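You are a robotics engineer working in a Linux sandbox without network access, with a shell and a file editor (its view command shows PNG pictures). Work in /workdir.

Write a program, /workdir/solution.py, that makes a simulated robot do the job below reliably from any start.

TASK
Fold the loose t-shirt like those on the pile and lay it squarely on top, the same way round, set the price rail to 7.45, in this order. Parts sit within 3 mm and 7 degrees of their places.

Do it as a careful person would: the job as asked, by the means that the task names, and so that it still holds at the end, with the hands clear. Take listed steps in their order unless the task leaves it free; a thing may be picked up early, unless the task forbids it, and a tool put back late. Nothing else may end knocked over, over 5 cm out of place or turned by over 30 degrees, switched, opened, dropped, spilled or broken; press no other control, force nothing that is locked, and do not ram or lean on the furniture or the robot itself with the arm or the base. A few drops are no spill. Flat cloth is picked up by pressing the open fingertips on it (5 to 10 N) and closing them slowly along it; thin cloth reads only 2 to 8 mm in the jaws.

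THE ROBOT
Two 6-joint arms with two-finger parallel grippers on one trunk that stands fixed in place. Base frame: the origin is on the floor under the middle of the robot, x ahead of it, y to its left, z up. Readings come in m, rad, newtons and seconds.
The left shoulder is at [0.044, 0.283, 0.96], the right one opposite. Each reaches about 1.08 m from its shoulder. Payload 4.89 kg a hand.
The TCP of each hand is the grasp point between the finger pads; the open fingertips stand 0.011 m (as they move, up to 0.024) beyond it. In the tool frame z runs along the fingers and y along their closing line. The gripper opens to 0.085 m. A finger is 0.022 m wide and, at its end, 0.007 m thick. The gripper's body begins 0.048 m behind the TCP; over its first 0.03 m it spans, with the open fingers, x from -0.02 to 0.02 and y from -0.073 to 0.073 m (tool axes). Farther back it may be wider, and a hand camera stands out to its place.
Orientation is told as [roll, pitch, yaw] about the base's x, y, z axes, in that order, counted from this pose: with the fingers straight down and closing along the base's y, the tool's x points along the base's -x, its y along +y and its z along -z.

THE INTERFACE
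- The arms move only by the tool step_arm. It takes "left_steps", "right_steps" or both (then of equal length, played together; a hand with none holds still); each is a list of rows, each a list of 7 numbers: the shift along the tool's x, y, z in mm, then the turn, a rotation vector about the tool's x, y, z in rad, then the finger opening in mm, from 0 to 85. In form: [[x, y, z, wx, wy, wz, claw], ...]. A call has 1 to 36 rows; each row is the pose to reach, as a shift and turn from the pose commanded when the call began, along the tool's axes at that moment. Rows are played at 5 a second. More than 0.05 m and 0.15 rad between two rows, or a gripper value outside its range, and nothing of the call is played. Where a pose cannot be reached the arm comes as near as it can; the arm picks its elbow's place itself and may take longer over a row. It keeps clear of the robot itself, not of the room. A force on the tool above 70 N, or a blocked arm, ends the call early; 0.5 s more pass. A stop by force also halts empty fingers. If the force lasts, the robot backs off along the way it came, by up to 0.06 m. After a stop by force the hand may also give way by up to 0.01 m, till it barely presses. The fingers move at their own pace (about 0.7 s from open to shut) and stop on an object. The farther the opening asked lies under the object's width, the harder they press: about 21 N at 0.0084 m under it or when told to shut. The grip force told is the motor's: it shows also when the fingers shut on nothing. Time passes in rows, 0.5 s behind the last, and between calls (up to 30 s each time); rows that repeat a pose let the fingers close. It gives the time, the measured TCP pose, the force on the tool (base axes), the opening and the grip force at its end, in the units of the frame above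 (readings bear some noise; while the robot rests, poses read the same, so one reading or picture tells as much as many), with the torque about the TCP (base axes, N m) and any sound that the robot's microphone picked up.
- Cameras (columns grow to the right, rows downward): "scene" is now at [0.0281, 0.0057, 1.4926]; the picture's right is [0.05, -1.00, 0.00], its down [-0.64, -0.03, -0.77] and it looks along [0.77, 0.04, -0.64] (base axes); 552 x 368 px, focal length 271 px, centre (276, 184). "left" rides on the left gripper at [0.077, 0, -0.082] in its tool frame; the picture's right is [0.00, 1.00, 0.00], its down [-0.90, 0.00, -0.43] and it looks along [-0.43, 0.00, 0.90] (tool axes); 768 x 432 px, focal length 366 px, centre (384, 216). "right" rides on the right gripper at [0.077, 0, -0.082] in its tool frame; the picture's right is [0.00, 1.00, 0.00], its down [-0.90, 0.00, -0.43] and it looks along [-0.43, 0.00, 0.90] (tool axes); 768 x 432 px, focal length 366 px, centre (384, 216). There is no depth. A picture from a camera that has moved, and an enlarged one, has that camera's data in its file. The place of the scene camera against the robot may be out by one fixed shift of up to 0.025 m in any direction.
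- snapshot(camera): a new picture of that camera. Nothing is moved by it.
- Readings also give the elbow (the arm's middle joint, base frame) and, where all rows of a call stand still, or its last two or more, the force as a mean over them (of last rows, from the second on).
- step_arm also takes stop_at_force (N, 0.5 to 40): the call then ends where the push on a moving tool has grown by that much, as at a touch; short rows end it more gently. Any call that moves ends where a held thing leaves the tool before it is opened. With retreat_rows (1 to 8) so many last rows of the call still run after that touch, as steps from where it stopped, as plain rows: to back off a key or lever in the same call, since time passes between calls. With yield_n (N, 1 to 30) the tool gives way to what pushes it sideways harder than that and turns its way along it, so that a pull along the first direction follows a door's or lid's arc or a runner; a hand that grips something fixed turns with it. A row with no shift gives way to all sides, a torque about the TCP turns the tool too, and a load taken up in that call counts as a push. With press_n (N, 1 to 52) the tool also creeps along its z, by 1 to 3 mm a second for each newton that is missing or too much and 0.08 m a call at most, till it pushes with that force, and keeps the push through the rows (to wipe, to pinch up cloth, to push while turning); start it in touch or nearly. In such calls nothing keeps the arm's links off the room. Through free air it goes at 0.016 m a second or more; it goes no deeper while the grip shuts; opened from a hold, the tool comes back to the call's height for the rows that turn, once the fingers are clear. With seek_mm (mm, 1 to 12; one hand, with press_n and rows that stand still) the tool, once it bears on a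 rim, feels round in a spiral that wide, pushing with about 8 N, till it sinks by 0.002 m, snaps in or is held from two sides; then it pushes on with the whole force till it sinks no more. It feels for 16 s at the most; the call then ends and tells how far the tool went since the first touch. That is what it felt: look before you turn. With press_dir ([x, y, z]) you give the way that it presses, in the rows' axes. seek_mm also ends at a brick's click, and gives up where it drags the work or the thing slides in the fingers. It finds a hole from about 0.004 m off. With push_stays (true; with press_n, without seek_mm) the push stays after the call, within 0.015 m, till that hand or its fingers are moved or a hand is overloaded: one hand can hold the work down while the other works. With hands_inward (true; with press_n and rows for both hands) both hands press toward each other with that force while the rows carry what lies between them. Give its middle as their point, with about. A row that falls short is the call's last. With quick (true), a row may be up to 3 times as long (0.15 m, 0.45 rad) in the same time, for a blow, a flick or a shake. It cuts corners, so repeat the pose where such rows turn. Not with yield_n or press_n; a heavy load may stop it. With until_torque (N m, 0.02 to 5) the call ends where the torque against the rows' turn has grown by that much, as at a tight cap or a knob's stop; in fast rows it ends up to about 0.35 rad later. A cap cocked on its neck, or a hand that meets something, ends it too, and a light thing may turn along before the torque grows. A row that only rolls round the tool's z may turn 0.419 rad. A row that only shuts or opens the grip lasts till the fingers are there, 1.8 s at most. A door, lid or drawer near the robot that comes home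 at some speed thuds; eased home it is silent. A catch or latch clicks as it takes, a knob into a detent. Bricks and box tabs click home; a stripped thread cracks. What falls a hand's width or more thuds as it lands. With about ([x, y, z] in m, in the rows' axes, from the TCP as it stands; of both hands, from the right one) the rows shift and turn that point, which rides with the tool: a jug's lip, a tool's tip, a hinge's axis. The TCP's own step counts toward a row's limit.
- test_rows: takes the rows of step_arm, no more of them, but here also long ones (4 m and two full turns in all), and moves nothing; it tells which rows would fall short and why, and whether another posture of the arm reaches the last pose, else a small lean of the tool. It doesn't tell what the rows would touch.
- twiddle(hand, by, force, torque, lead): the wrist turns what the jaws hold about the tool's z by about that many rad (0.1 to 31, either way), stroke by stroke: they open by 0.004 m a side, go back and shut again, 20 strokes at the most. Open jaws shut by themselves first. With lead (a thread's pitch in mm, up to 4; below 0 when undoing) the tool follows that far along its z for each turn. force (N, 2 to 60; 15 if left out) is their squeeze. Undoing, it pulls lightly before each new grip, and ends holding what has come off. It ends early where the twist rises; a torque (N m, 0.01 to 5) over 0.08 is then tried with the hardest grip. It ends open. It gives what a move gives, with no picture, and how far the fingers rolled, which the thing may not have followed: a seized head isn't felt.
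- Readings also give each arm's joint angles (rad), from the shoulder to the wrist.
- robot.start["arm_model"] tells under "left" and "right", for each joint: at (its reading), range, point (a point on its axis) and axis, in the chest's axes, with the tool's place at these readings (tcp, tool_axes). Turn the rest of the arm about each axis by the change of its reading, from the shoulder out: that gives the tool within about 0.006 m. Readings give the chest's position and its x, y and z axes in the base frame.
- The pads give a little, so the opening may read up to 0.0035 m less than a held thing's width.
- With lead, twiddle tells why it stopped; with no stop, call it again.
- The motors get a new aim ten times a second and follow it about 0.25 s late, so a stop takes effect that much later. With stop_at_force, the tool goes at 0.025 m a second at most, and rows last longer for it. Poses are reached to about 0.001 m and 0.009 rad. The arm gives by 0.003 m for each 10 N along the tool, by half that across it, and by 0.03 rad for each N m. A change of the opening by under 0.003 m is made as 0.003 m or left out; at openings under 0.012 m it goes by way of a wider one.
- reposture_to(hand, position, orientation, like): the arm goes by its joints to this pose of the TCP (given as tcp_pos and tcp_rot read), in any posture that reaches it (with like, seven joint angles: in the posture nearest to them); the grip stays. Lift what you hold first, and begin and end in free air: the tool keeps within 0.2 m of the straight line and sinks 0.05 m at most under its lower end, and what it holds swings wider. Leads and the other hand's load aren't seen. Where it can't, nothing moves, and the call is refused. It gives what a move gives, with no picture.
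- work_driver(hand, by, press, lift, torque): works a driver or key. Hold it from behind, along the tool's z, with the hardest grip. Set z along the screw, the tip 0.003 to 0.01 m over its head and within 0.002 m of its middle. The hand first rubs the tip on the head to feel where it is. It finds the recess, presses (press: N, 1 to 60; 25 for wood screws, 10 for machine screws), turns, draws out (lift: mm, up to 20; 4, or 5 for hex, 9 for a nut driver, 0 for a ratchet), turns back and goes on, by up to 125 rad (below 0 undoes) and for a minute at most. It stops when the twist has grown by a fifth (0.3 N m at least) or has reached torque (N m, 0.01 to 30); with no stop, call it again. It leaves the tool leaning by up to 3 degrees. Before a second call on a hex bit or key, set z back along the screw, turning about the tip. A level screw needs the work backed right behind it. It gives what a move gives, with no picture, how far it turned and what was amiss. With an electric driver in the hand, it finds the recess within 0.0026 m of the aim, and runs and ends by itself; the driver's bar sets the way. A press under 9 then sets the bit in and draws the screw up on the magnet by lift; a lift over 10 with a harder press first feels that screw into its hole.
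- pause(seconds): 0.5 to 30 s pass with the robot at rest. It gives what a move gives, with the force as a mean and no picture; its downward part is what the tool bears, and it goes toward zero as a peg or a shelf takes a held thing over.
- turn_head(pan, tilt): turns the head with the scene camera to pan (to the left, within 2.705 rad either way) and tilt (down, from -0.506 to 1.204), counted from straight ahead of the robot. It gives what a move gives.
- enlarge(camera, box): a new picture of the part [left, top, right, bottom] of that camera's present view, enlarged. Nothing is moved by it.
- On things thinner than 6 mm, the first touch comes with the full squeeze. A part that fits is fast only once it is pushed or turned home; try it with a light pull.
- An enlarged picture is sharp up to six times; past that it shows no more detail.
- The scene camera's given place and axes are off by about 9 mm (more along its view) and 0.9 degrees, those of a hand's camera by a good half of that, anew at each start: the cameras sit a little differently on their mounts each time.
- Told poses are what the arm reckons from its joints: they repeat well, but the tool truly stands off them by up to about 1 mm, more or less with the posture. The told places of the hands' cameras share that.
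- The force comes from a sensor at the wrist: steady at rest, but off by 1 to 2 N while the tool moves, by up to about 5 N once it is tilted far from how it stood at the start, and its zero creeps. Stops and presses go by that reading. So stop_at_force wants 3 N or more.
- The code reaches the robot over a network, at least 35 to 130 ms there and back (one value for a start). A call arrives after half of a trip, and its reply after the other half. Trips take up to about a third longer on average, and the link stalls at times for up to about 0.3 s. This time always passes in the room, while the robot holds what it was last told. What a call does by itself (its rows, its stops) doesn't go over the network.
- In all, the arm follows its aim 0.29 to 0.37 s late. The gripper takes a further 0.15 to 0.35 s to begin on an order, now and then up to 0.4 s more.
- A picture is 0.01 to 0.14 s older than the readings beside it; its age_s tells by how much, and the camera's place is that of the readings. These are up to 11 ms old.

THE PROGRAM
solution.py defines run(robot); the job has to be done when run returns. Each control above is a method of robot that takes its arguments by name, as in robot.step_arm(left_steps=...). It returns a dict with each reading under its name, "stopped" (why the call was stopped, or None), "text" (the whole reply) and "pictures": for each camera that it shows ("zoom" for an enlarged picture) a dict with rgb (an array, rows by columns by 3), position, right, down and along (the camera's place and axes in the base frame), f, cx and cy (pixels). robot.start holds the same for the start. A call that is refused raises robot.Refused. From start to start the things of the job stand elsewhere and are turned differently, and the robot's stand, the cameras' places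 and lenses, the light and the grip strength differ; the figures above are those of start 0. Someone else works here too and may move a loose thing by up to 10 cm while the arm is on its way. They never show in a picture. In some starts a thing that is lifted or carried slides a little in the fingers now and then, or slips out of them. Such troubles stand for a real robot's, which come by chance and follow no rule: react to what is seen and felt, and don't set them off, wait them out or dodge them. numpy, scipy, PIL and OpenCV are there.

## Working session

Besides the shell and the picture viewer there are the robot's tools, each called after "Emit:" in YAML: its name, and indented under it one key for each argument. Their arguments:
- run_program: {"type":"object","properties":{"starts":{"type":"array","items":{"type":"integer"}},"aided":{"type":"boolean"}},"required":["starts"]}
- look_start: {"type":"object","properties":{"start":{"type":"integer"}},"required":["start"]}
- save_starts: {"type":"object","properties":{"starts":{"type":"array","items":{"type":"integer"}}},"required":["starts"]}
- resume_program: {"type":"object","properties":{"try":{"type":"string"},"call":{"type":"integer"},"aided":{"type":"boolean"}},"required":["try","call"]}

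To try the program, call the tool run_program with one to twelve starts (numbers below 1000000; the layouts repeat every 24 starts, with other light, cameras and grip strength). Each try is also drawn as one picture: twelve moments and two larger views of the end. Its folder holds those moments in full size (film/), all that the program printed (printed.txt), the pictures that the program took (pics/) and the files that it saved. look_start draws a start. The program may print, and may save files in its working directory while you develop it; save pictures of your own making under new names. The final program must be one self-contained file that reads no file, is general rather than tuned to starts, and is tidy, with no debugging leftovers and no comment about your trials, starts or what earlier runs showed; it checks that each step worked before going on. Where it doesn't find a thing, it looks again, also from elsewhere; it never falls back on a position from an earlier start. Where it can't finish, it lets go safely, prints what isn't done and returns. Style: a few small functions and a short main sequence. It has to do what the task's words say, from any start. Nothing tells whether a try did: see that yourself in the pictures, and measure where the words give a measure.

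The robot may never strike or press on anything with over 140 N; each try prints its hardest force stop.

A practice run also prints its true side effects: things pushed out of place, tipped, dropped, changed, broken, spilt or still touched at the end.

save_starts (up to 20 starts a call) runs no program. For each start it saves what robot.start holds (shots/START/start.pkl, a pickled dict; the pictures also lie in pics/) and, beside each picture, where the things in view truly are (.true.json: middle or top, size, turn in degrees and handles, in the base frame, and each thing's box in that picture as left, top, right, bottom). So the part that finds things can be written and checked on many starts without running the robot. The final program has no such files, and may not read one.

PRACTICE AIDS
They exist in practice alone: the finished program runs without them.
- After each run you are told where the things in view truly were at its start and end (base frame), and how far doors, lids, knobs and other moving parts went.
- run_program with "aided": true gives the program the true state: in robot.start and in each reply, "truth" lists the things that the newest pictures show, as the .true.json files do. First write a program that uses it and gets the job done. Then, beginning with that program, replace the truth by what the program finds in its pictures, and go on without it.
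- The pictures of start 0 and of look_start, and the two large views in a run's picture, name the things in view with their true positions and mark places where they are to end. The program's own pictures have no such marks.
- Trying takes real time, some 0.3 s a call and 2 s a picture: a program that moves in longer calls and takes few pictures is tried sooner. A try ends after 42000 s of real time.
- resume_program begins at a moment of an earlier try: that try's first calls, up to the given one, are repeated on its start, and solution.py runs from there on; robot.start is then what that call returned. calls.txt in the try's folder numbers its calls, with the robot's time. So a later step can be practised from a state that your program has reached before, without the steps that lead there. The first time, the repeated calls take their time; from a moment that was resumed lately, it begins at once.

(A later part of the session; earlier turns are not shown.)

View /workdir/pics/m.png

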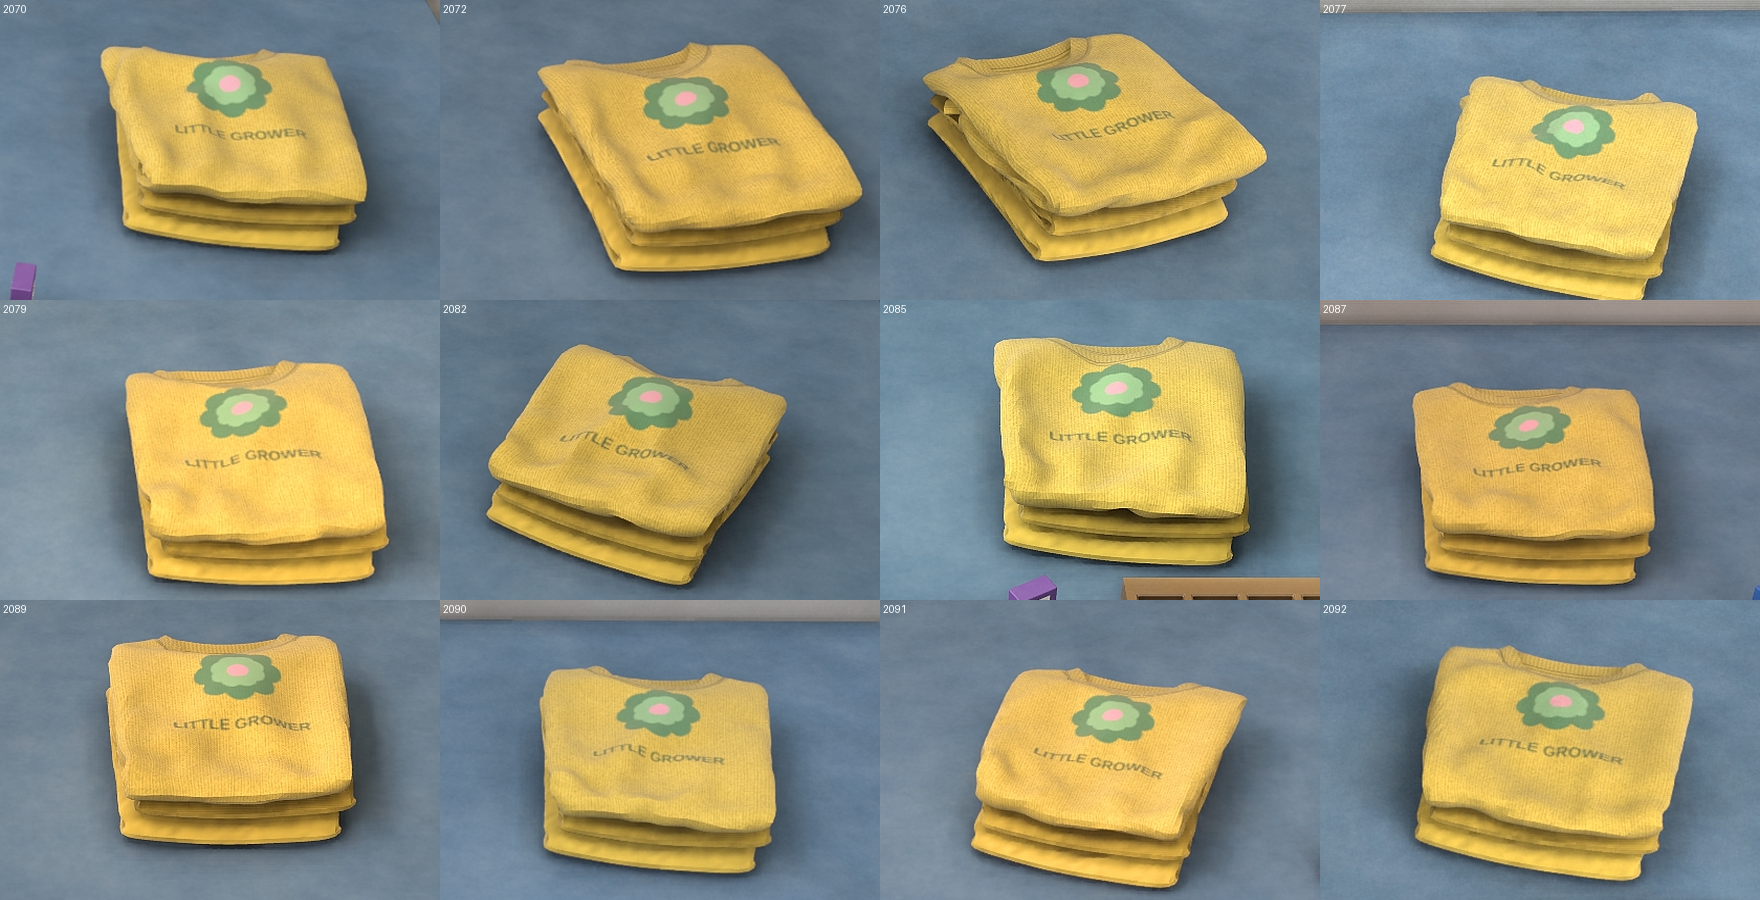

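View /workdir/pics/m2.png

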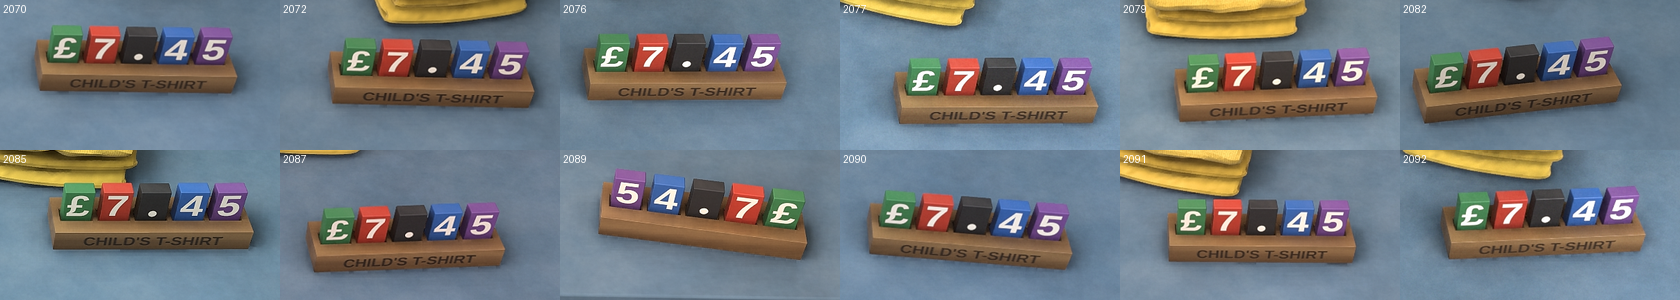

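```bash
cd /workdir && ls runs/071_start2082 && ls dev && for d in runs/071*; do echo "== $d $(wc -l < $d/calls.txt)"; cat $d/printed.txt | head -20; done
```

```text
calls.txt
film
film.png
pics
printed.txt
solution.py
at.py
base.py
build.sh
cal.pkl
cal063.py
cf.py
crop.py
cs.py
data.py
e1.py
e10.py
e11.py
e2.py
e3.py
e4.py
e5.py
e6.py
e7.py
e8.py
e9.py
ed.py
ends.py
f1.py
f2.py
fin.py
final_050.py
final_054.py
final_055.py
final_061.py
final_063.py
final_070.py
final_071.py
flaps.py
g1.py
g10.py
g11.py
g12.py
g13.py
g2.py
g20.py
g3.py
g4.py
g5.py
g6.py
g7.py
g8.py
g9.py
hang.py
hb.py
hg.py
hooks.py
hs.py
kin.py
last.sh
last6.py
lg.sh
main_shirt.py
mock.py
mont.py
mt.py
mv.py
off.py
pa.py
pd.py
pf.py
pin.py
pk.py
pp.py
pq.py
pq2.py
r14.py
rb.sh
rect.py
res.py
see.py
sm.sh
src_019
src_020
src_049
src_054
src_061
src_063
src_070
src_071
st.py
strips.py
t1.py
t10.py
t11.py
t12.py
t13.py
t14.py
t15.py
t16.py
t2.py
t3.py
t4.py
t5.py
t6.py
t7.py
t8.py
t9.py
tv.py
v4.py
wide.py
x1.py
x2.py
zm.sh
zs.py
zsel.py
== runs/071_start2070 316
== runs/071_start2072 396
== runs/071_start2076 278
== runs/071_start2077 230
== runs/071_start2079 261
== runs/071_start2082 306
== runs/071_start2085 284
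== runs/071_start2087 248
== runs/071_start2089 300
== runs/071_start2090 273
== runs/071_start2091 293
== runs/071_start2092 233
```

```bash
cd /workdir && cat solution.py | sed -n 1,420p
```

```text
"""Fold the loose t-shirt, lay it on the pile and set the price rail to 7.45.

Points are in the robot's base frame, except that heights count from the table top.
"""
from collections import namedtuple
from itertools import product

import cv2
import numpy as np
from numpy import radians
from scipy import ndimage
from scipy.optimize import least_squares
from scipy.spatial.transform import Rotation


class Failed(Exception):
    """A step could not be done."""


# ---------------------------------------------------------------- geometry

UP = np.array([0.0, 0.0, 1.0])
SIDES = {'left': 1, 'right': -1}
ARM_BASE = {'left': np.array([0.06, 0.42]), 'right': np.array([0.06, -0.42])}
PARKED = {'left': np.array([0.57, 0.68, 0.26]), 'right': np.array([0.57, -0.58, 0.26])}
SHOULDER_HEIGHT = 0.96
ROUGH_TABLE_HEIGHT = 0.74  # the cameras are calibrated to it; the arms measure the true height by touch
FINGERS_DOWN = np.diag([-1.0, 1.0, -1.0])
FINGERTIP = 0.0235  # how far the shut fingertips stand beyond the TCP


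def about(axis, angle):
    return Rotation.from_euler(axis, angle).as_matrix()


def wrapped(angle, period=2 * np.pi):
    return (angle + period / 2) % period - period / 2


def bearing(vector):
    return np.arctan2(vector[1], vector[0])


def aim(heading=0.0, pitch=0.0, roll=0.0, spin=0.0):
    """Tool axes: fingers down and spun, then tipped leftward by roll and forward by pitch."""
    return about('z', heading) @ about('y', -pitch) @ about('x', roll) @ about('z', spin) @ FINGERS_DOWN


class Place:
    """A level frame on the table: u runs ahead along its angle, v to the left."""

    def __init__(self, xy, angle):
        self.xy, self.angle = np.array(xy[:2], float), angle
        self.u, self.v = about('z', angle).T[:2]

    def __call__(self, u=0.0, v=0.0, height=0.0):
        return np.array([*self.xy, height]) + u * self.u + v * self.v

    def points(self, local):
        return local @ np.array([self.u, self.v, UP]) + self()

    def toward(self, other, share):
        return Place(self.xy + share * (other.xy - self.xy), self.angle + share * (other.angle - self.angle))

    def near(self, other, distance, degrees):
        return np.linalg.norm(self.xy - other.xy) < distance and abs(self.angle - other.angle) < radians(degrees)


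def placed(point, at, angle):
    """The place, turned by angle, whose own point (u, v) lies at the given spot."""
    return Place(np.array(at) - Place((0, 0), angle)(*point)[:2], angle)


class Pose(namedtuple('Pose', 'tip axes opening')):
    """A hand: where its fingertips are when shut, its tool axes and its opening in mm."""

    def moved(self, by):
        return self._replace(tip=self.tip + by)

    def opened(self, opening):
        return self._replace(opening=opening)

    @property
    def tcp(self):
        return self.tip - FINGERTIP * self.axes[:, 2]


def drawn_back(opening):
    """How far the fingertips stand behind where they are when shut."""
    return 0.0125 * (opening / 85) ** 2


def touching(point, axes, opening=0):
    """The pose in which the lowest edge of the fingertips is at the point."""
    edge = 0.010 * np.clip(-3 * axes[2, 0], -1, 1)
    return Pose(point + axes @ [-edge, 0, drawn_back(opening)], axes, opening)


# ---------------------------------------------------------------- moving the arms

def tilt_and_yaw(hand, pose):
    """The tool's tilt and its yaw, the latter within the range of the last joint."""
    fingers = pose.axes[:, 2]
    tilt = np.cross(-UP, fingers)
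    tilt *= np.arccos(np.clip(-fingers[2], -1, 1)) / (np.linalg.norm(tilt) + 1e-12)
    level = Rotation.from_rotvec(-tilt).as_matrix() @ pose.axes @ FINGERS_DOWN
    outward = bearing(pose.tip[:2] - ARM_BASE[hand])
    return np.array([*tilt[:2], outward + wrapped(bearing(level[:, 0]) - outward)])


def blend(hand, a, b, share):
    x, y, yaw = (1 - share) * tilt_and_yaw(hand, a) + share * tilt_and_yaw(hand, b)
    axes = Rotation.from_rotvec([x, y, 0]).as_matrix() @ aim(yaw)
    return Pose(a.tip + share * (b.tip - a.tip), axes, a.opening + share * (b.opening - a.opening))


class Arms:
    """Plays poses on the two arms and keeps track of where they are."""

    def __init__(self, robot):
        self.robot, self.table, self.reply = robot, ROUGH_TABLE_HEIGHT, robot.start
        self.pose = {hand: self.measured(hand, min(85, self.width(hand))) for hand in SIDES}

    def width(self, hand):
        return 1000 * self.reply[hand + '_width']

    def measured(self, hand, opening=0):
        axes = Rotation.from_euler('xyz', self.reply[hand + '_tcp_rot']).as_matrix() @ FINGERS_DOWN
        return Pose(self.reply[hand + '_tcp_pos'] + FINGERTIP * axes[:, 2] - self.table * UP, axes, opening)

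    def reaches(self, hand, pose):
        """Whether the pose leaves the elbow a little bent."""
        fingers = pose.axes[:, 2]
        wrist = pose.tcp - 0.242 * fingers - [*ARM_BASE[hand], SHOULDER_HEIGHT - self.table]
        out = np.linalg.norm(wrist[:2])
        plane = bearing(wrist) + SIDES[hand] * np.arcsin(0.134 / out)
        link = np.array([-fingers[2], fingers[:2] @ [np.cos(plane), np.sin(plane)]])
        return np.linalg.norm([np.sqrt(out ** 2 - 0.134 ** 2), wrist[2]] - 0.1 * link / np.linalg.norm(link)) < 0.798

    def least_pitch(self, hand, poses_at, most=38):
        """The smallest pitch at which all the poses that go with it are within reach."""
        return next((pitch for pitch in radians(np.arange(most + 1))
                     if all(self.reaches(hand, pose) for pose in poses_at(pitch))), radians(most))

    def go(self, stops, step=0.045, **options):
        """Takes the hands through the stops (each a dict of poses by hand); tells whether they arrived."""
        now = {hand: self.pose[hand] for stop in stops for hand in stop}
        rows = []
        for stop in stops:
            goal = {**now, **stop}
            shift = max(np.linalg.norm(goal[h].tcp - now[h].tcp) for h in now)
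            turn = max(np.linalg.norm(tilt_and_yaw(h, goal[h]) - tilt_and_yaw(h, now[h])) for h in now)
            count = 1 + int(max(shift / step, turn / 0.14))
            rows += [{h: blend(h, now[h], goal[h], i / count) for h in now} for i in range(1, count + 1)]
            now = goal
        return all(self.play(rows[i:i + 36], **options) for i in range(0, len(rows), 36))

    def move(self, hand, *poses, **options):
        return self.go([{hand: pose} for pose in poses], **options)

    def play(self, rows, **options):
        steps = {}
        for hand in rows[0]:
            start = self.pose[hand]
            steps[hand + '_steps'] = [[*(1000 * start.axes.T @ (row[hand].tcp - start.tcp)).tolist(),
                                       *Rotation.from_matrix(start.axes.T @ row[hand].axes).as_rotvec().tolist(),
                                       float(row[hand].opening)] for row in rows]
        self.reply = self.robot.step_arm(**steps, **options)
        arrived = not self.reply['stopped']
        for hand, goal in rows[-1].items():
            actual = self.measured(hand, goal.opening)
            miss = np.linalg.norm(actual.tip - goal.tip)
            arrived = arrived and miss < (0.04 if 'press_n' in options else 0.015)
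            self.pose[hand] = goal if arrived and 'press_n' not in options else actual
        return arrived

    def lift(self, height=0.12, hands=SIDES):
        """Raises those of the hands that are lower than the height."""
        for _ in range(3):
            low = {h: self.pose[h].moved((height - self.pose[h].tip[2]) * UP) for h in hands
                   if self.pose[h].tip[2] < height - 0.01}
            if not low or self.go([low]):
                return

    def let_go(self, hands=SIDES):
        self.play([{h: self.pose[h].opened(min(85, max(30, self.width(h) + 12))) for h in hands}] * 3)
        self.lift(hands=hands)

    def park(self):
        """Takes both hands out of the scene camera's view of the table."""
        for _ in range(3):
            self.lift()
            away = {h: Pose(tip, aim(), self.pose[h].opening) for h, tip in PARKED.items()
                    if np.linalg.norm(self.pose[h].tip - tip) > 0.02}
            if not away or self.go([away]):
                return


def carried(pose, start, now):
    """The pose that goes along with a thing as it moves from start to now."""
    turn = about('z', now.angle - start.angle)
    return Pose(now() + turn @ (pose.tip - start()), turn @ pose.axes, pose.opening)


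def shifted(poses, by):
    return {hand: pose.moved(by) for hand, pose in poses.items()}


def opened(poses, opening):
    return {hand: pose.opened(opening) for hand, pose in poses.items()}


# ---------------------------------------------------------------- pictures

# Colours as (log R/G, log B/G, log brightness), counted from the table's colour; each lit and in shade.
COLOURS = {'table': [(0, 0, 0), (0, 0, -0.5)], 'yellow': [(0.36, -0.87, 0.07), (0.45, -1.1, -0.5)],
           'wood': [(0.44, -0.48, 0), (0.6, -0.6, -0.7)], 'green': [(-0.25, -0.5, -0.06), (-0.4, -0.55, -0.7)],
           'red': [(0.96, -0.26, -0.06), (1.2, -0.2, -0.7)], 'blue': [(-0.16, 0.3, 0.04), (-0.3, 0.4, -0.6)],
           'purple': [(0.5, 0.33, 0.08), (0.55, 0.4, -0.6)], 'black': [(0.21, -0.12, -0.45), (0.2, -0.1, -1.2)],
           'white': [(0.2, -0.13, 0.4), (0.2, -0.13, 0.1)]}
CELL = 0.002
RASTER = np.stack(np.meshgrid(np.arange(0.5, 1.4, CELL), np.arange(-0.7, 0.85, CELL), 0, indexing='ij'), -1)[:, :, 0]
DIRECTIONS = np.array([[np.cos(a), np.sin(a)] for a in radians(np.arange(0, 360, 7.5))])


class View:
    """A picture with the corrected place of its camera."""

    def __init__(self, picture, camera, error):
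        self.picture, self.camera = picture, camera
        self.middle, self.focal = np.array([picture['cx'], picture['cy']]), picture['f']
        self.correct(error)
        light = np.log(cv2.GaussianBlur(picture['rgb'], (0, 0), 0.7).astype(np.float32) + 4)
        red, green, blue = np.moveaxis(light, -1, 0)
        self.shade = light.mean(-1)
        colour = np.stack([red - green, blue - green, self.shade], -1)
        bluish = colour[(blue - red > 0.14) & (blue - red < 0.5) & (self.shade > 4.2)]
        weight = np.float32([1, 1, 0.3])
        kinds = np.concatenate(list(COLOURS.values()), dtype=np.float32) * weight
        colour = (colour - np.median(bluish[::5], 0)) * weight
        likeness = colour @ kinds.T - (kinds ** 2).sum(1) / 2
        likeness = np.moveaxis(np.maximum(likeness[..., ::2], likeness[..., 1::2]), -1, 0)
        self.likeliest = dict(zip(COLOURS, likeness == likeness.max(0)))
        self.beats_table = dict(zip(COLOURS, likeness > likeness[0]))

    def correct(self, error):
        axes = np.column_stack([self.picture[k] for k in ('right', 'down', 'along')])
        self.place = self.picture['position'] + axes @ error[:3] - ROUGH_TABLE_HEIGHT * UP
        self.axes = axes @ Rotation.from_rotvec(error[3:]).as_matrix()

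    def pixels(self, points):
        ray = (points - self.place) @ self.axes
        return self.middle + self.focal * ray[..., :2] / np.maximum(ray[..., 2:], 0.01)

    def points(self, pixels, height=0.0):
        ray = np.column_stack([(pixels - self.middle) / self.focal, np.ones(len(pixels))]) @ self.axes.T
        return self.place + ray * (height - self.place[2]) / ray[:, 2:]

    def sample(self, image, points):
        at = (self.pixels(points) - 0.5).astype(np.float32)
        return cv2.remap(image.astype(np.float32), at[..., 0], at[..., 1], cv2.INTER_LINEAR)

    def mask(self, colour):
        """Where the colour shows, up to the middle of its blurred edge against the table."""
        core = ndimage.binary_opening(self.likeliest[colour])
        return core | ndimage.binary_dilation(core, iterations=3, mask=self.beats_table[colour])

    def painted(self, colour):
        """Where the colour shows, together with white signs printed on it."""
        mask = self.mask(colour)
        signs = self.mask('white') & ndimage.binary_dilation(mask, iterations=6)
        return ndimage.binary_closing(mask | signs, iterations=2)

    def covered_by(self, points):
        hull = cv2.convexHull(np.clip(self.pixels(points), -2e4, 2e4).astype(np.int32))
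        return cv2.fillConvexPoly(np.zeros(self.shade.shape, np.uint8), hull, 1) > 0


def blobs(mask, neck=2, least=60):
    """The pixels of each patch of the mask; patches that touch by a thin neck are told apart."""
    cores, count = ndimage.label(ndimage.binary_erosion(mask, iterations=neck))
    if not count:
        return []
    distance, nearest = ndimage.distance_transform_edt(cores == 0, return_indices=True)
    owner = cores[tuple(nearest)] * (mask & (distance < 2.5 * neck))
    sizes = np.bincount(owner.ravel())
    return [np.argwhere(owner == k)[:, ::-1] + 0.5 for k in 1 + np.argsort(-sizes[1:])[:8] if sizes[k] >= least]


def prism(outline, low, high):
    return np.array([(u, v, h) for u, v in outline for h in (low, high)])


def block(length, width, low, high):
    return prism([(a * length / 2, b * width / 2) for a in (-1, 1) for b in (-1, 1)], low, high)


def size_ratio(view, pixels, shape):
    """How large the patch is against the shape, were that to stand in its place."""
    there = view.points(pixels.mean(0, keepdims=True), shape[:, 2].mean())[0]
    expected = view.pixels(Place(there, 0).points(shape))
    return np.sqrt(np.prod(np.ptp(pixels, axis=0) / np.ptp(expected, axis=0)))


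def fit(view, pixels, shape, angles):
    """Places a shape, turned near one of the angles, so that its outline hugs the pixels; gives misfit and place."""
    extent = (pixels @ DIRECTIONS.T).max(0)
    middle = view.points(pixels.mean(0, keepdims=True), shape[:, 2].mean())[0]
    size = np.linalg.norm(middle - view.place) / view.focal

    def gaps(x):
        gap = (view.pixels(Place(x[:2], x[2]).points(shape)) @ DIRECTIONS.T).max(0) - extent
        return gap - np.clip(gap.mean(), -1.5, 1.0)

    fits = [least_squares(gaps, [*placed(shape.mean(0)[:2], middle[:2], a).xy, a], loss='soft_l1', x_scale=[1, 1, 20],
                          bounds=([-9, -9, a - 0.8], [9, 9, a + 0.8])) for a in angles]
    best = min(fits, key=lambda f: f.cost)
    return size * np.abs(best.fun).mean(), Place(best.x[:2], best.x[2])


# ---------------------------------------------------------------- calibrating the cameras

def bare_table(view):
    return view.sample(view.mask('table'), RASTER) > 0.5


def mottling(view):
    """The fine pattern of the bare table top from above, and where it is seen."""
    bare = cv2.erode(bare_table(view).astype(np.float32), np.ones((7, 7)))
    shade = view.sample(view.shade, RASTER) * bare
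    fine, coarse = (cv2.GaussianBlur(shade, (0, 0), s) / (cv2.GaussianBlur(bare, (0, 0), s) + 1e-6) for s in (1, 5))
    return np.clip(fine - coarse, -0.02, 0.02) * bare, bare


def same_spots(first, second, reach, size=48):
    """Pairs of points at which two rasters of mottling show the same patch of table."""
    both, pairs = first[1] * second[1] > 0, []
    for i in range(reach, both.shape[0] - size - reach, size // 2):
        for j in range(reach, both.shape[1] - size - reach, size // 2):
            patch = np.s_[i:i + size, j:j + size]
            if both[patch].mean() < 0.6:
                continue
            around = second[0][i - reach:i + size + reach, j - reach:j + size + reach]
            score = cv2.matchTemplate(around, first[0][patch], cv2.TM_CCOEFF_NORMED)
            p, q = np.unravel_index(score.argmax(), score.shape)
            if score[p, q] > 0.5 and 0 < p < 2 * reach and 0 < q < 2 * reach:
                peak = [(a - c) / (2 * (a - 2 * b + c)) for a, b, c in (score[p - 1:p + 2, q], score[p, q - 1:q + 2])]
                here = RASTER[patch][both[patch]].mean(0)
                pairs.append([here, here + CELL * np.array([p + peak[0] - reach, q + peak[1] - reach, 0])])
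    return np.array(pairs).reshape(-1, 2, 3)


def calibrate(views):
    """The errors of the camera mounts that make all views agree on the table top, if they can be told."""
    spread = np.repeat([0.005, 0.009, 0.02, 0.016], 3)
    x = np.zeros(12)

    def disagreement(x):
        for view in views:
            view.correct(x[:6] if view.camera == 'right' else x[6:])
        gaps = [1000 * (a.points(p) - b.points(q))[:, :2].ravel() for a, p, b, q in links]
        return np.concatenate([x / spread] + gaps)

    for reach in (36, 4):
        rasters, links = [mottling(view) for view in views], []
        for i, a in enumerate(views):
            for j, b in enumerate(views[:i]):
                pairs = same_spots(rasters[i], rasters[j], reach)
                links.append((a, a.pixels(pairs[:, 0]), b, b.pixels(pairs[:, 1])))
        for loss in ('soft_l1', 'cauchy'):
            x = least_squares(disagreement, x, loss=loss, x_scale=spread).x
        disagreement(x)
    if min(sum(len(p) for a, p, b, _ in links if (a.camera == b.camera) == same) for same in (True, False)) < 30:
        return {}
    return {'right': x[:6], 'scene': x[6:]}


def table_edges(views):
    """The x of the table's near edge and the y of its right edge, from views taken over the table."""
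    top = ndimage.binary_opening(sum(bare_table(view) for view in views) > 0, iterations=2)
    parts = ndimage.label(top)[0]
    top = parts == 1 + np.bincount(parts.ravel())[1:].argmax()
    near = RASTER[top.argmax(0)[top.any(0)], 0, 0]
    right = RASTER[0, top.argmax(1)[top.any(1)], 1]
    return [np.median(edge[edge < np.percentile(edge, 15) + 0.008]) - CELL / 2 for edge in (near, right)]


# ---------------------------------------------------------------- the work place

Sighting = namedtuple('Sighting', 'misfit place kind')
SHIRT_SIDE, RAIL_SIDE = (0.83, 0.25), (0.8, -0.23)
LOOKOUTS = [Pose(np.array([0.66, 0.08, 0.39]), aim(radians(20), radians(12)), 85),
            Pose(np.array([0.62, -0.25, 0.32]), aim(), 85),
            Pose(np.array([0.74, -0.28, 0.30]), aim(radians(90)), 85),
            Pose(np.array([0.74, -0.12, 0.30]), aim(radians(-90)), 85)]


class Cell:
    """The robot at its table: the arms, the calibrated cameras and what is known of the table."""

    def __init__(self, robot):
        self.robot, self.arms = robot, Arms(robot)
        self.errors = dict.fromkeys(('right', 'scene'), np.zeros(6))
        self.last_seen = self.pile_outline = None
        robot.turn_head(pan=0.0, tilt=0.7)
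        self.overview = self.snapshot('scene')
        views = []
        for lower in (0.0, 0.06):
            views += [self.overlook(SHIRT_SIDE), self.overlook(RAIL_SIDE)]
            views += [self.look_from(pose.moved(-lower * UP)) for pose in LOOKOUTS]
            self.errors.update(calibrate(views))
            if self.errors['right'].any():
                break
        else:
            raise Failed('the cameras could not be calibrated')
        self.near_edge, self.right_edge = table_edges(views[-2:])
        self.top = np.array([[x, y, 0] for x in (self.near_edge, 1.25) for y in (self.right_edge, 0.8)])
        self.feel_table()

    def snapshot(self, camera):
```

View /workdir/runs/071_start2082/film.png

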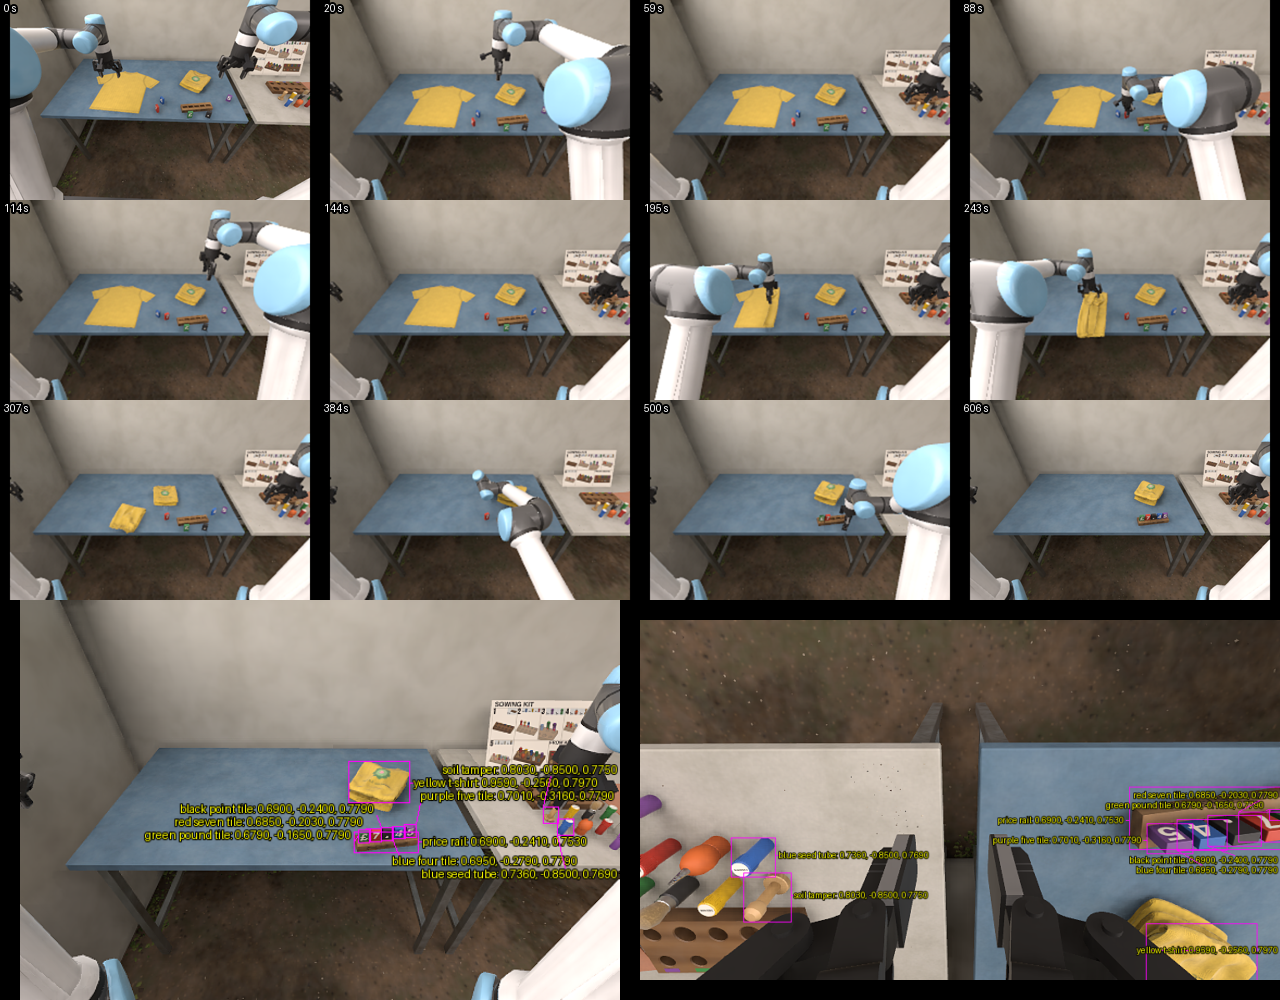

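```bash
cd /workdir && sed -n 420,800p solution.py
```

```text
    def snapshot(self, camera):
        return View(self.robot.snapshot(camera=camera)['pictures'][camera], camera, self.errors[camera])

    def zoom(self, xy, span=0.8):
        half = span * self.overview.focal * np.array([1 / 2, 1 / 3])
        middle = np.clip(self.overview.pixels(np.array([*xy[:2], 0])), half, 2 * self.overview.middle - half)
        box = np.concatenate([middle - half, middle + half]).astype(int).tolist()
        return View(self.robot.enlarge(camera='scene', box=box)['pictures']['zoom'], 'scene', self.errors['scene'])

    def overlook(self, xy, span=0.8):
        """An enlarged scene picture with the hands out of the way."""
        self.arms.park()
        self.last_seen = self.zoom(xy, span), xy, span
        return self.last_seen[0]

    def cloth_has_moved(self):
        """Whether cloth now lies where the last overlook showed bare table."""
        before, xy, span = self.last_seen
        bare = ndimage.binary_erosion(before.mask('table'), iterations=4)
        return np.sum(bare & self.zoom(xy, span).mask('yellow')) > 300

    def look_from(self, pose):
        self.arms.move('right', pose, pose)
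        return self.snapshot('right')

    def survey(self):
        """Views of the right half of the table, each taken only when the ones before were not enough."""
        yield self.overlook(RAIL_SIDE)
        for pose in LOOKOUTS[::-1]:
            yield self.look_from(pose)

    def free_spot(self, allowed, near, room):
        """The allowed spot of bare table that has room around it, is well off the edges and is nearest to a point."""
        bare = bare_table(self.overlook(RAIL_SIDE))
        x, y = RASTER[..., 0], RASTER[..., 1]
        clear = CELL * ndimage.distance_transform_edt(bare | (x < self.near_edge + 0.005))
        margin = np.minimum(x - self.near_edge, y - self.right_edge)
        allowed = allowed & (margin > 0.04) & (x < 0.88)
        cost = np.hypot(x - near[0], y - near[1]) + 60 * np.maximum(room - clear, 0) + 8 * np.maximum(0.1 - margin, 0)
        return RASTER[allowed][cost[allowed].argmin()]

    def feel_table(self):
        arms = self.arms
        spot = self.free_spot(RASTER[..., 1] < 0.05, near=RAIL_SIDE, room=0.06)
        arms.move('right', Pose(spot + 0.12 * UP, aim(), 0), Pose(spot + 0.025 * UP, aim(), 0))
        arms.move('right', Pose(spot - 0.025 * UP, aim(), 0), step=0.002, stop_at_force=3)
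        if not arms.reply['stopped']:
            raise Failed('the table top was not felt')
        arms.table += arms.pose['right'].tip[2] + 0.0003 * arms.reply['right_contact_force'][2]
        arms.pose = {hand: arms.measured(hand, pose.opening) for hand, pose in arms.pose.items()}
        arms.lift()

    def sightings(self, view, colour, shapes, angles, worst):
        """All fair matches of the shapes, given by kind, to the patches of the colour on the table."""
        mask = view.painted(colour) & view.covered_by(np.vstack([self.top, self.top + 0.055 * UP]))
        matches = [Sighting(*fit(view, pixels, shape, angles), kind) for pixels in blobs(mask, 2) + blobs(mask, 5)
                   for kind, shape in shapes.items() if 0.6 < size_ratio(view, pixels, shape) < 1.7]
        return [match for match in matches if match.misfit < worst]

    def find(self, views, colour, shape, angles, good):
        """The place of a thing by the first view that shows it well, else by the best of them, or None."""
        seen = []
        for view in views:
            seen += self.sightings(view, colour, {colour: shape}, angles, 2 * good)
            if any(match.misfit < good for match in seen):
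                break
        return min(seen, key=lambda match: match.misfit).place if seen else None


# ---------------------------------------------------------------- handling cloth

def vee(frame, u, height, pitch=0, opening=0, apart=0.031):
    """Both hands at u, leaning outward so that they can come close together, their jaws closing along u."""
    axes = {hand: aim(frame.angle, radians(pitch), radians(-30 * side), -np.pi / 2) for hand, side in SIDES.items()}
    return {hand: Pose(frame(u, side * apart, height), axes[hand], opening) for hand, side in SIDES.items()}


def approach(cell, poses):
    """Brings the hands to just above the poses; tells whether they are there and the cloth still lies as seen."""
    cell.arms.lift()
    cell.arms.go([shifted(poses, 0.09 * UP)])
    return cell.arms.go([shifted(poses, 0.008 * UP)]) and not cell.cloth_has_moved()


def slide(cell, hand, point, heading, path, settle=4):
    """Presses the open fingertips on a thing for so many rows, then draws it along a path of places."""
    arms = cell.arms

    def poses_at(pitch):
        return [carried(touching(point, aim(heading, pitch), 85), path[0], place) for place in path]

    there = approach(cell, {hand: poses_at(arms.least_pitch(hand, poses_at))[0]})
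    if there:
        places = [path[0]] * settle
        for a, b in zip(path, path[1:]):
            count = 1 + int(max(np.linalg.norm(b.xy - a.xy) / 0.015, abs(b.angle - a.angle) / 0.135))
            places += [a.toward(b, i / count) for i in range(1, count + 1)]
        arms.play([{hand: carried(arms.pose[hand], path[0], place)} for place in (places + path[-1:])[:36]], press_n=10)
    arms.lift()
    return there


def pinch(cell, poses, toward):
    """Presses the open fingertips on the cloth and shuts them along it, toward the finger that stands still."""
    arms = cell.arms
    if not approach(cell, poses):
        return False
    arms.play([{h: arms.pose[h].moved(toward[h] * share * pose.opening / 2000).opened((1 - share) * pose.opening)
                for h, pose in poses.items()} for share in (0, 0, 0, 1 / 3, 2 / 3, 1, 1, 1)], press_n=7)
    return holds_cloth(arms)


def holds_cloth(arms, thicker_than=1.5):
    return all(arms.width(hand) > thicker_than for hand in SIDES)


def release(arms, wipes):
    """Opens the jaws, wipes each hand as given, to lay the edge flat or slip out of it, and rises."""
    path = [(share, 0) for share in (0, 0.5, 0.5, 0.67, 0.83, 1)] + [(1, up) for up in (0.02, 0.05, 0.08)]
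    arms.play([{hand: arms.pose[hand].moved(share * wipe + up * UP).opened(30) for hand, wipe in wipes.items()}
               for share, up in path])


# ---------------------------------------------------------------- folding the shirt

# Half outlines of the shirt, with u from the hem to the collar and v from its middle line.
SPREAD = [(0, 0.1665), (0.249, 0.204), (0.340, 0.259), (0.408, 0.138), (0.45, 0.052)]
FOLDED = [(-0.003, 0.088), (0.44, 0.09), (0.447, 0.055)]
CUFF_GRIP, CUFF_SLANT, HEM_GRIP = (0.318, 0.234), radians(31), (0.011, 0.1565)
PACKET_LENGTH, OVERHANG = 0.235, 0.032
CREASE_GRIP = 0.038  # each hand holds the crease this far out: nearer, its corners droop; further, the flaps swing open
SEEN_LEFTWARD = 0.007  # seen from its right, the thick packet seems to lie this much further left


def outline(left, right, thickness):
    return prism(left + [(u, -v) for u, v in right], 0.001, thickness)


STAGES = {'open': outline(SPREAD, SPREAD, 0.003), 'half': outline(SPREAD, FOLDED, 0.004),
          'strip': outline(FOLDED, FOLDED, 0.006), 'packet': block(PACKET_LENGTH, 0.185, 0.002, 0.014)}


def shirt_views(cell):
    yield cell.overlook(SHIRT_SIDE)
    yield cell.overlook(SHIRT_SIDE, 1.4)
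    yield cell.look_from(LOOKOUTS[0])


def see_shirt(cell):
    """A view of the shirt, which is the leftmost yellow patch beside the pile, and its pixels."""
    for view in shirt_views(cell):
        pixel = np.linalg.norm(view.place - [*SHIRT_SIDE, 0]) / view.focal
        cloth = view.mask('yellow') & ~view.covered_by(cell.pile_outline)
        patches = blobs(cloth, round(0.016 / pixel), 0.005 / pixel ** 2)
        if patches:
            return view, max(patches, key=lambda pixels: view.points(pixels).mean(0)[1])
    raise Failed('the shirt was not found')


def find_shirt(cell, stages, angle):
    """The shirt's place and at which of the stages of folding it is."""
    view, pixels = see_shirt(cell)
    shirt = min((Sighting(*fit(view, pixels, STAGES[stage], angle + radians([-15, 15])), stage)
                 for stage in stages), key=lambda s: s.misfit)
    if shirt.misfit > 0.02:
        raise Failed('the shirt does not lie in a shape that can be folded')
    return shirt


def crowding(shirt):
    """How far left the shirt's middle line passes the robot; the arms get in each other's way if too far."""
    return shirt(-0.32)[1]


def draw_rightward(cell, shirt, grip_v, limit, least_angle=-np.pi):
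    """Pulls the shirt by its right side, swinging it about a point near the collar, until there is room to fold."""
    swing = max((crowding(shirt) - limit) / 0.87, least_angle - shirt.angle)
    pivot, angle = max((crowding(shirt) - limit) / swing - 0.32, 0.36), shirt.angle + swing
    goal = Place((cell.near_edge + 0.025 + 0.1665 * abs(np.sin(angle)), limit + 0.32 * np.sin(angle)), angle)
    slide(cell, 'left', shirt(0.24 - 0.025 / (pivot - 0.23), grip_v, 0.004), shirt.angle - np.pi / 2, [shirt, goal])


def swung_over(shirt, side, u, v, line, share, rise):
    """Where the point (u, v) of a side is when that has turned by a share of its way about the fold line."""
    turn, flap = np.pi * share, v - line
    return shirt(u, side * (line + flap * np.cos(turn)), 0.85 * flap * np.sin(turn) + 0.002 + rise * share)


def fold_side(cell, shirt, side):
    """Takes the cuff and the hem corner of one side and folds them over the back."""
    arms = cell.arms
    before, after = (Place(shirt.xy, shirt.angle + way * side * CUFF_SLANT) for way in (1, -1))
    cuff, hem = shirt(CUFF_GRIP[0], side * CUFF_GRIP[1]), shirt(HEM_GRIP[0], side * HEM_GRIP[1])
    first = arms.least_pitch('left', lambda pitch: [touching(cuff, aim(before.angle, pitch))])
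    last = arms.least_pitch('left', lambda pitch: [touching(shirt(0.33, -side * 0.05), aim(after.angle, pitch))])
    hem_axes = aim(shirt.angle, radians(20))
    grips = {'left': touching(cuff, aim(before.angle, first), 46), 'right': touching(hem, hem_axes, 46)}
    if not pinch(cell, grips, toward={'left': -side * before.v, 'right': -side * shirt.v}):
        return arms.let_go()

    def hands_at(share):
        cuff_axes = aim(shirt.angle + side * CUFF_SLANT * np.cos(np.pi * share), first + (last - first) * share)
        cuff_rise = 0.013 if side > 0 else 0.010
        return {'left': touching(swung_over(shirt, side, 0.330, 0.214, 0.107, share, cuff_rise), cuff_axes),
                'right': touching(swung_over(shirt, side, 0.011, 0.1335, 0.088, share, 0.010), hem_axes)}

    arms.go([hands_at(share) for share in np.arange(1, 17) / 16])
    release(arms, {'left': 0.01 * UP - 0.018 * after.u, 'right': -side * 0.03 * shirt.v})


def take_hem(cell, shirt):
    """Scoops up the hem that hangs over the table's edge and shuts the jaws on its faces."""
    edge = Place((cell.near_edge, shirt.xy[1] + np.tan(shirt.angle) * (cell.near_edge - shirt.xy[0])), 0)

    def lower_finger_at(u, height, opening, pitch=70):
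        poses = vee(edge, u, height, pitch, opening)
        across = np.cos(radians(pitch)) * edge.u + np.sin(radians(pitch)) * UP
        return {h: p.moved(across * opening / 2000 + drawn_back(opening) * p.axes[:, 2]) for h, p in poses.items()}

    cell.arms.go([lower_finger_at(-0.08, 0.1, 75, 30), lower_finger_at(-0.055, -0.042, 75)])
    cell.arms.go([lower_finger_at(-0.009, -0.042, 75), lower_finger_at(-0.009, -0.002, 70)], step=0.012)
    cell.arms.play([lower_finger_at(-0.009, 0, opening) for opening in (55, 40, 25, 10, 0, 0, 0)])
    return edge if holds_cloth(cell.arms) else None


def fold_hem(cell, shirt):
    """Draws the strip back by its hem and lays the hem on the shoulders."""
    arms = cell.arms
    edge = take_hem(cell, shirt)
    if not edge:
        return arms.let_go()
    crease = Place(edge() + 0.04 * shirt.u, shirt.angle)
    lean = max(arms.least_pitch(hand, lambda pitch: [vee(crease, 0.208, 0.05, np.degrees(pitch))[hand]], 25)
               for hand in SIDES)
    arc = [vee(Place(crease(-0.19 * np.cos(turn) - 0.007 * share), 2 * crease.angle * share), 0,
               (0.19 - 0.025 * share) * np.sin(turn) + 0.018 * share, max(np.degrees(lean), 25 - 82 * share))
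           for share, turn in zip(np.linspace(0, 1, 19), np.linspace(radians(45), np.pi, 19))]
    arms.go([vee(edge, -0.012, 0.03, 65), arc[0]], step=0.015)
    arms.go(arc[1:])
    release(arms, dict.fromkeys(SIDES, 0.035 * crease.u))


def work_line(cell):
    """The y along which both hands reach the packet's far end: further right, the further off the table is."""
    return 0.16 - 0.9 * (cell.near_edge - 0.6)


def hang_hem_over(cell, shirt, buckled):
    """Slides the strip until its hem hangs over the table's edge: by its middle to turn it, else by its hem."""
    goal = Place((cell.near_edge - OVERHANG + 0.006, work_line(cell)), -0.05 * shirt.angle)
    pull = buckled or (shirt.xy[0] > goal.xy[0] and abs(shirt.angle) < radians(7))
    slide(cell, 'left', shirt(0.07 if pull else 0.2, 0, 0.006), shirt.angle, [shirt, goal])


def fold_next(cell, sighting, last_try):
    """Slides the shirt to where its next fold can be made or, if it is there, makes that fold."""
    misfit, shirt, stage = sighting
    if stage == 'open' and crowding(shirt) > 0.24 and not last_try:
        sleeve_clears_pile = (cell.pile_outline[:, 1].max() + 0.02 + 0.259 - 0.205) / 0.66
        draw_rightward(cell, shirt, -0.13, 0.205, sleeve_clears_pile)
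    elif stage == 'half' and crowding(shirt) > 0.065 and not last_try:
        draw_rightward(cell, shirt, -0.06, 0.025)
    elif stage != 'strip':
        fold_side(cell, shirt, -1 if stage == 'open' else 1)
    elif last_try or (-0.017 < shirt.xy[0] + OVERHANG - cell.near_edge < 0.009 and abs(shirt.angle) < radians(7)):
        fold_hem(cell, shirt)
    else:
        hang_hem_over(cell, shirt, buckled=misfit > 0.008)


def fold_shirt(cell):
    """Folds both sides in and the hem up, looking after each move; gives the place of the packet."""
    shirt = find_shirt(cell, ['open'], 0)
    for stage, folded in zip(STAGES, list(STAGES)[1:]):
        for move in range(7):
            fold_next(cell, shirt, last_try=move > 3)
            shirt = find_shirt(cell, [stage, folded], shirt.place.angle)
            if shirt.kind == folded:
                break
        else:
            raise Failed('the shirt could not be picked up to fold it')
    return shirt.place


def crease_grips(crease):
    edges = vee(crease, -0.018, 0, apart=CREASE_GRIP + 0.012)
    return {hand: touching(pose.tip, pose.axes, 52) for hand, pose in edges.items()}


def turn_packet(cell, packet):
    """Turns the folded shirt on the table until its crease points away from the robot, within reach of both hands."""
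    goal = Place((cell.near_edge + 0.10, 0.19), radians(165))
    for _ in range(4):
        grips = crease_grips(Place(packet(-0.015 - PACKET_LENGTH / 2), packet.angle - np.pi))
        if packet.angle > radians(150) and all(cell.arms.reaches(h, p.moved(0.05 * UP)) for h, p in grips.items()):
            return packet
        turn = 1.04 * (goal.angle - packet.angle)
        turned = slide(cell, 'left', packet(0, 0, 0.015), radians(-10) - turn / 2,
                       [packet, Place(goal.xy, packet.angle + turn)])
        packet = find_shirt(cell, ['packet'], goal.angle if turned else packet.angle).place
    raise Failed('the folded shirt could not be turned round')


def find_crease(cell, packet):
    """The middle of the packet's crease, with u pointing out of the packet."""
    view, pixels = see_shirt(cell)
    rough = Place(packet.xy, packet.angle - np.pi)
    u, v = ((view.points(pixels, 0.010) - rough()) @ np.array([rough.u, rough.v]).T).T
    middle = np.mean(np.percentile(v[u > u.max() - 0.05], [0.5, 99.5])) - SEEN_LEFTWARD
    left, right = (u[abs(v - middle - side * 0.06) < 0.012].max() for side in (1, -1))
    return Place(rough((left + right) / 2, middle), rough.angle + np.arctan2(right - left, 0.12))


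# ---------------------------------------------------------------- the pile

PILE_HEIGHT = 0.042
ALL_LAYERS = 3.7  # the jaws read more than this many mm when they hold the side flaps too
# The hands' ways with the packet, as u from its crease, height and pitch: up from the table, and down again.
LIFTING = [(0.005, 0.02, 0), (-0.065, 0.17, 10), (-0.105, 0.29, 30)]
BACK_DOWN = [(-0.2, 0.26, 30), (-0.2, 0.2, 20), (0.015, 0.016, 0)]
SLIP = 0.4  # the share of a pushing finger's way along the pile's side that the pile doesn't follow
PILE_RIM = [(0.110, 0.050, 0.027), (0.088, 0.088, 0.032), (-0.012, 0.093, 0.034), (-0.105, 0.084, 0.027),
            (-0.116, 0.062, 0.027)]
PILE = np.array([(u, side * v, h - below) for side in (1, -1) for below in (0, 0.021) for u, v, h in PILE_RIM])
FULL_PILE = np.vstack([PILE, PILE + 0.03 * UP])


def find_pile(cell, shape=PILE, good=0.006):
    pile = cell.find(cell.survey(), 'yellow', shape, radians([-25, 25]), good)
    if not pile:
        raise Failed('the pile was not found')
    cell.pile_outline = pile.points(shape)
    return pile


def over_pile(pile, u, height, pitch, opening=0):
    return vee(pile, u, PILE_HEIGHT + height, pitch, opening, CREASE_GRIP)


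def laying_path(pile):
    """The hands' way from where the hanging collar meets the pile's far edge to where the crease lies down."""
    return [over_pile(pile, *stop) for stop in [(0.10, 0.235, 68), (0.097, 0.195, 65), (-0.1, 0.014, 45)]]


def can_lay(arms, pile, spare=0.0):
    beyond = Place(pile(spare), pile.angle)
    return all(arms.reaches(hand, pose) for poses in laying_path(beyond) for hand, pose in poses.items())


def draw_pile(cell, pile):
    """Draws the pile by the least amount that lets both hands lay the shirt on it; tells whether it was touched."""
    easy = Place((min(pile.xy[0], 0.945), -0.05), np.clip(pile.angle, radians(4), radians(13)))
    places = (pile.toward(easy, share) for share in np.linspace(0, 1, 21))
    goal = next((place for place in places if can_lay(cell.arms, place, 0.012)), easy)
    return slide(cell, 'right', pile(-0.01, 0, PILE_HEIGHT - 0.004), 0.3, [pile, goal], settle=11)


def lay_down(arms, pile):
    """Lays the hanging packet on the pile, collar first, and draws the open jaws off its crease."""
    far, *down = laying_path(pile)
    drawing_off = [over_pile(pile, u, height, 45, 30) for u, height in [(-0.1, 0.014), (-0.107, 0.018), (-0.16, 0.04)]]
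    arms.go([far, far] + down + down[-1:], step=0.012)
    arms.go(drawing_off, step=0.012)
    arms.lift(0.16)


def lay_on_pile(cell, packet, pile, last_try):
    """Lifts the packet by its crease and lays it face up on the pile, or else back; tells whether it is on the pile."""
    arms, crease = cell.arms, find_crease(cell, packet)
    lifting, back_down = ([vee(crease, *stop, apart=CREASE_GRIP) for stop in stops] for stops in (LIFTING, BACK_DOWN))
    pinched = pinch(cell, crease_grips(crease), toward=dict.fromkeys(SIDES, crease.u))
    if pinched and (last_try or holds_cloth(arms, ALL_LAYERS)):
        arms.go(lifting + laying_path(pile)[:1] * 3, step=0.02)
        seen = cell.find([cell.zoom(pile.xy, 0.6)], 'yellow', PILE, [pile.angle], 0.002) or pile
        pile = pile if seen.near(pile, 0.015, 8) else seen
        if holds_cloth(arms) and can_lay(arms, pile):
            lay_down(arms, pile)
            return True
        arms.go(back_down, step=0.015)
    arms.let_go()
    return False
```

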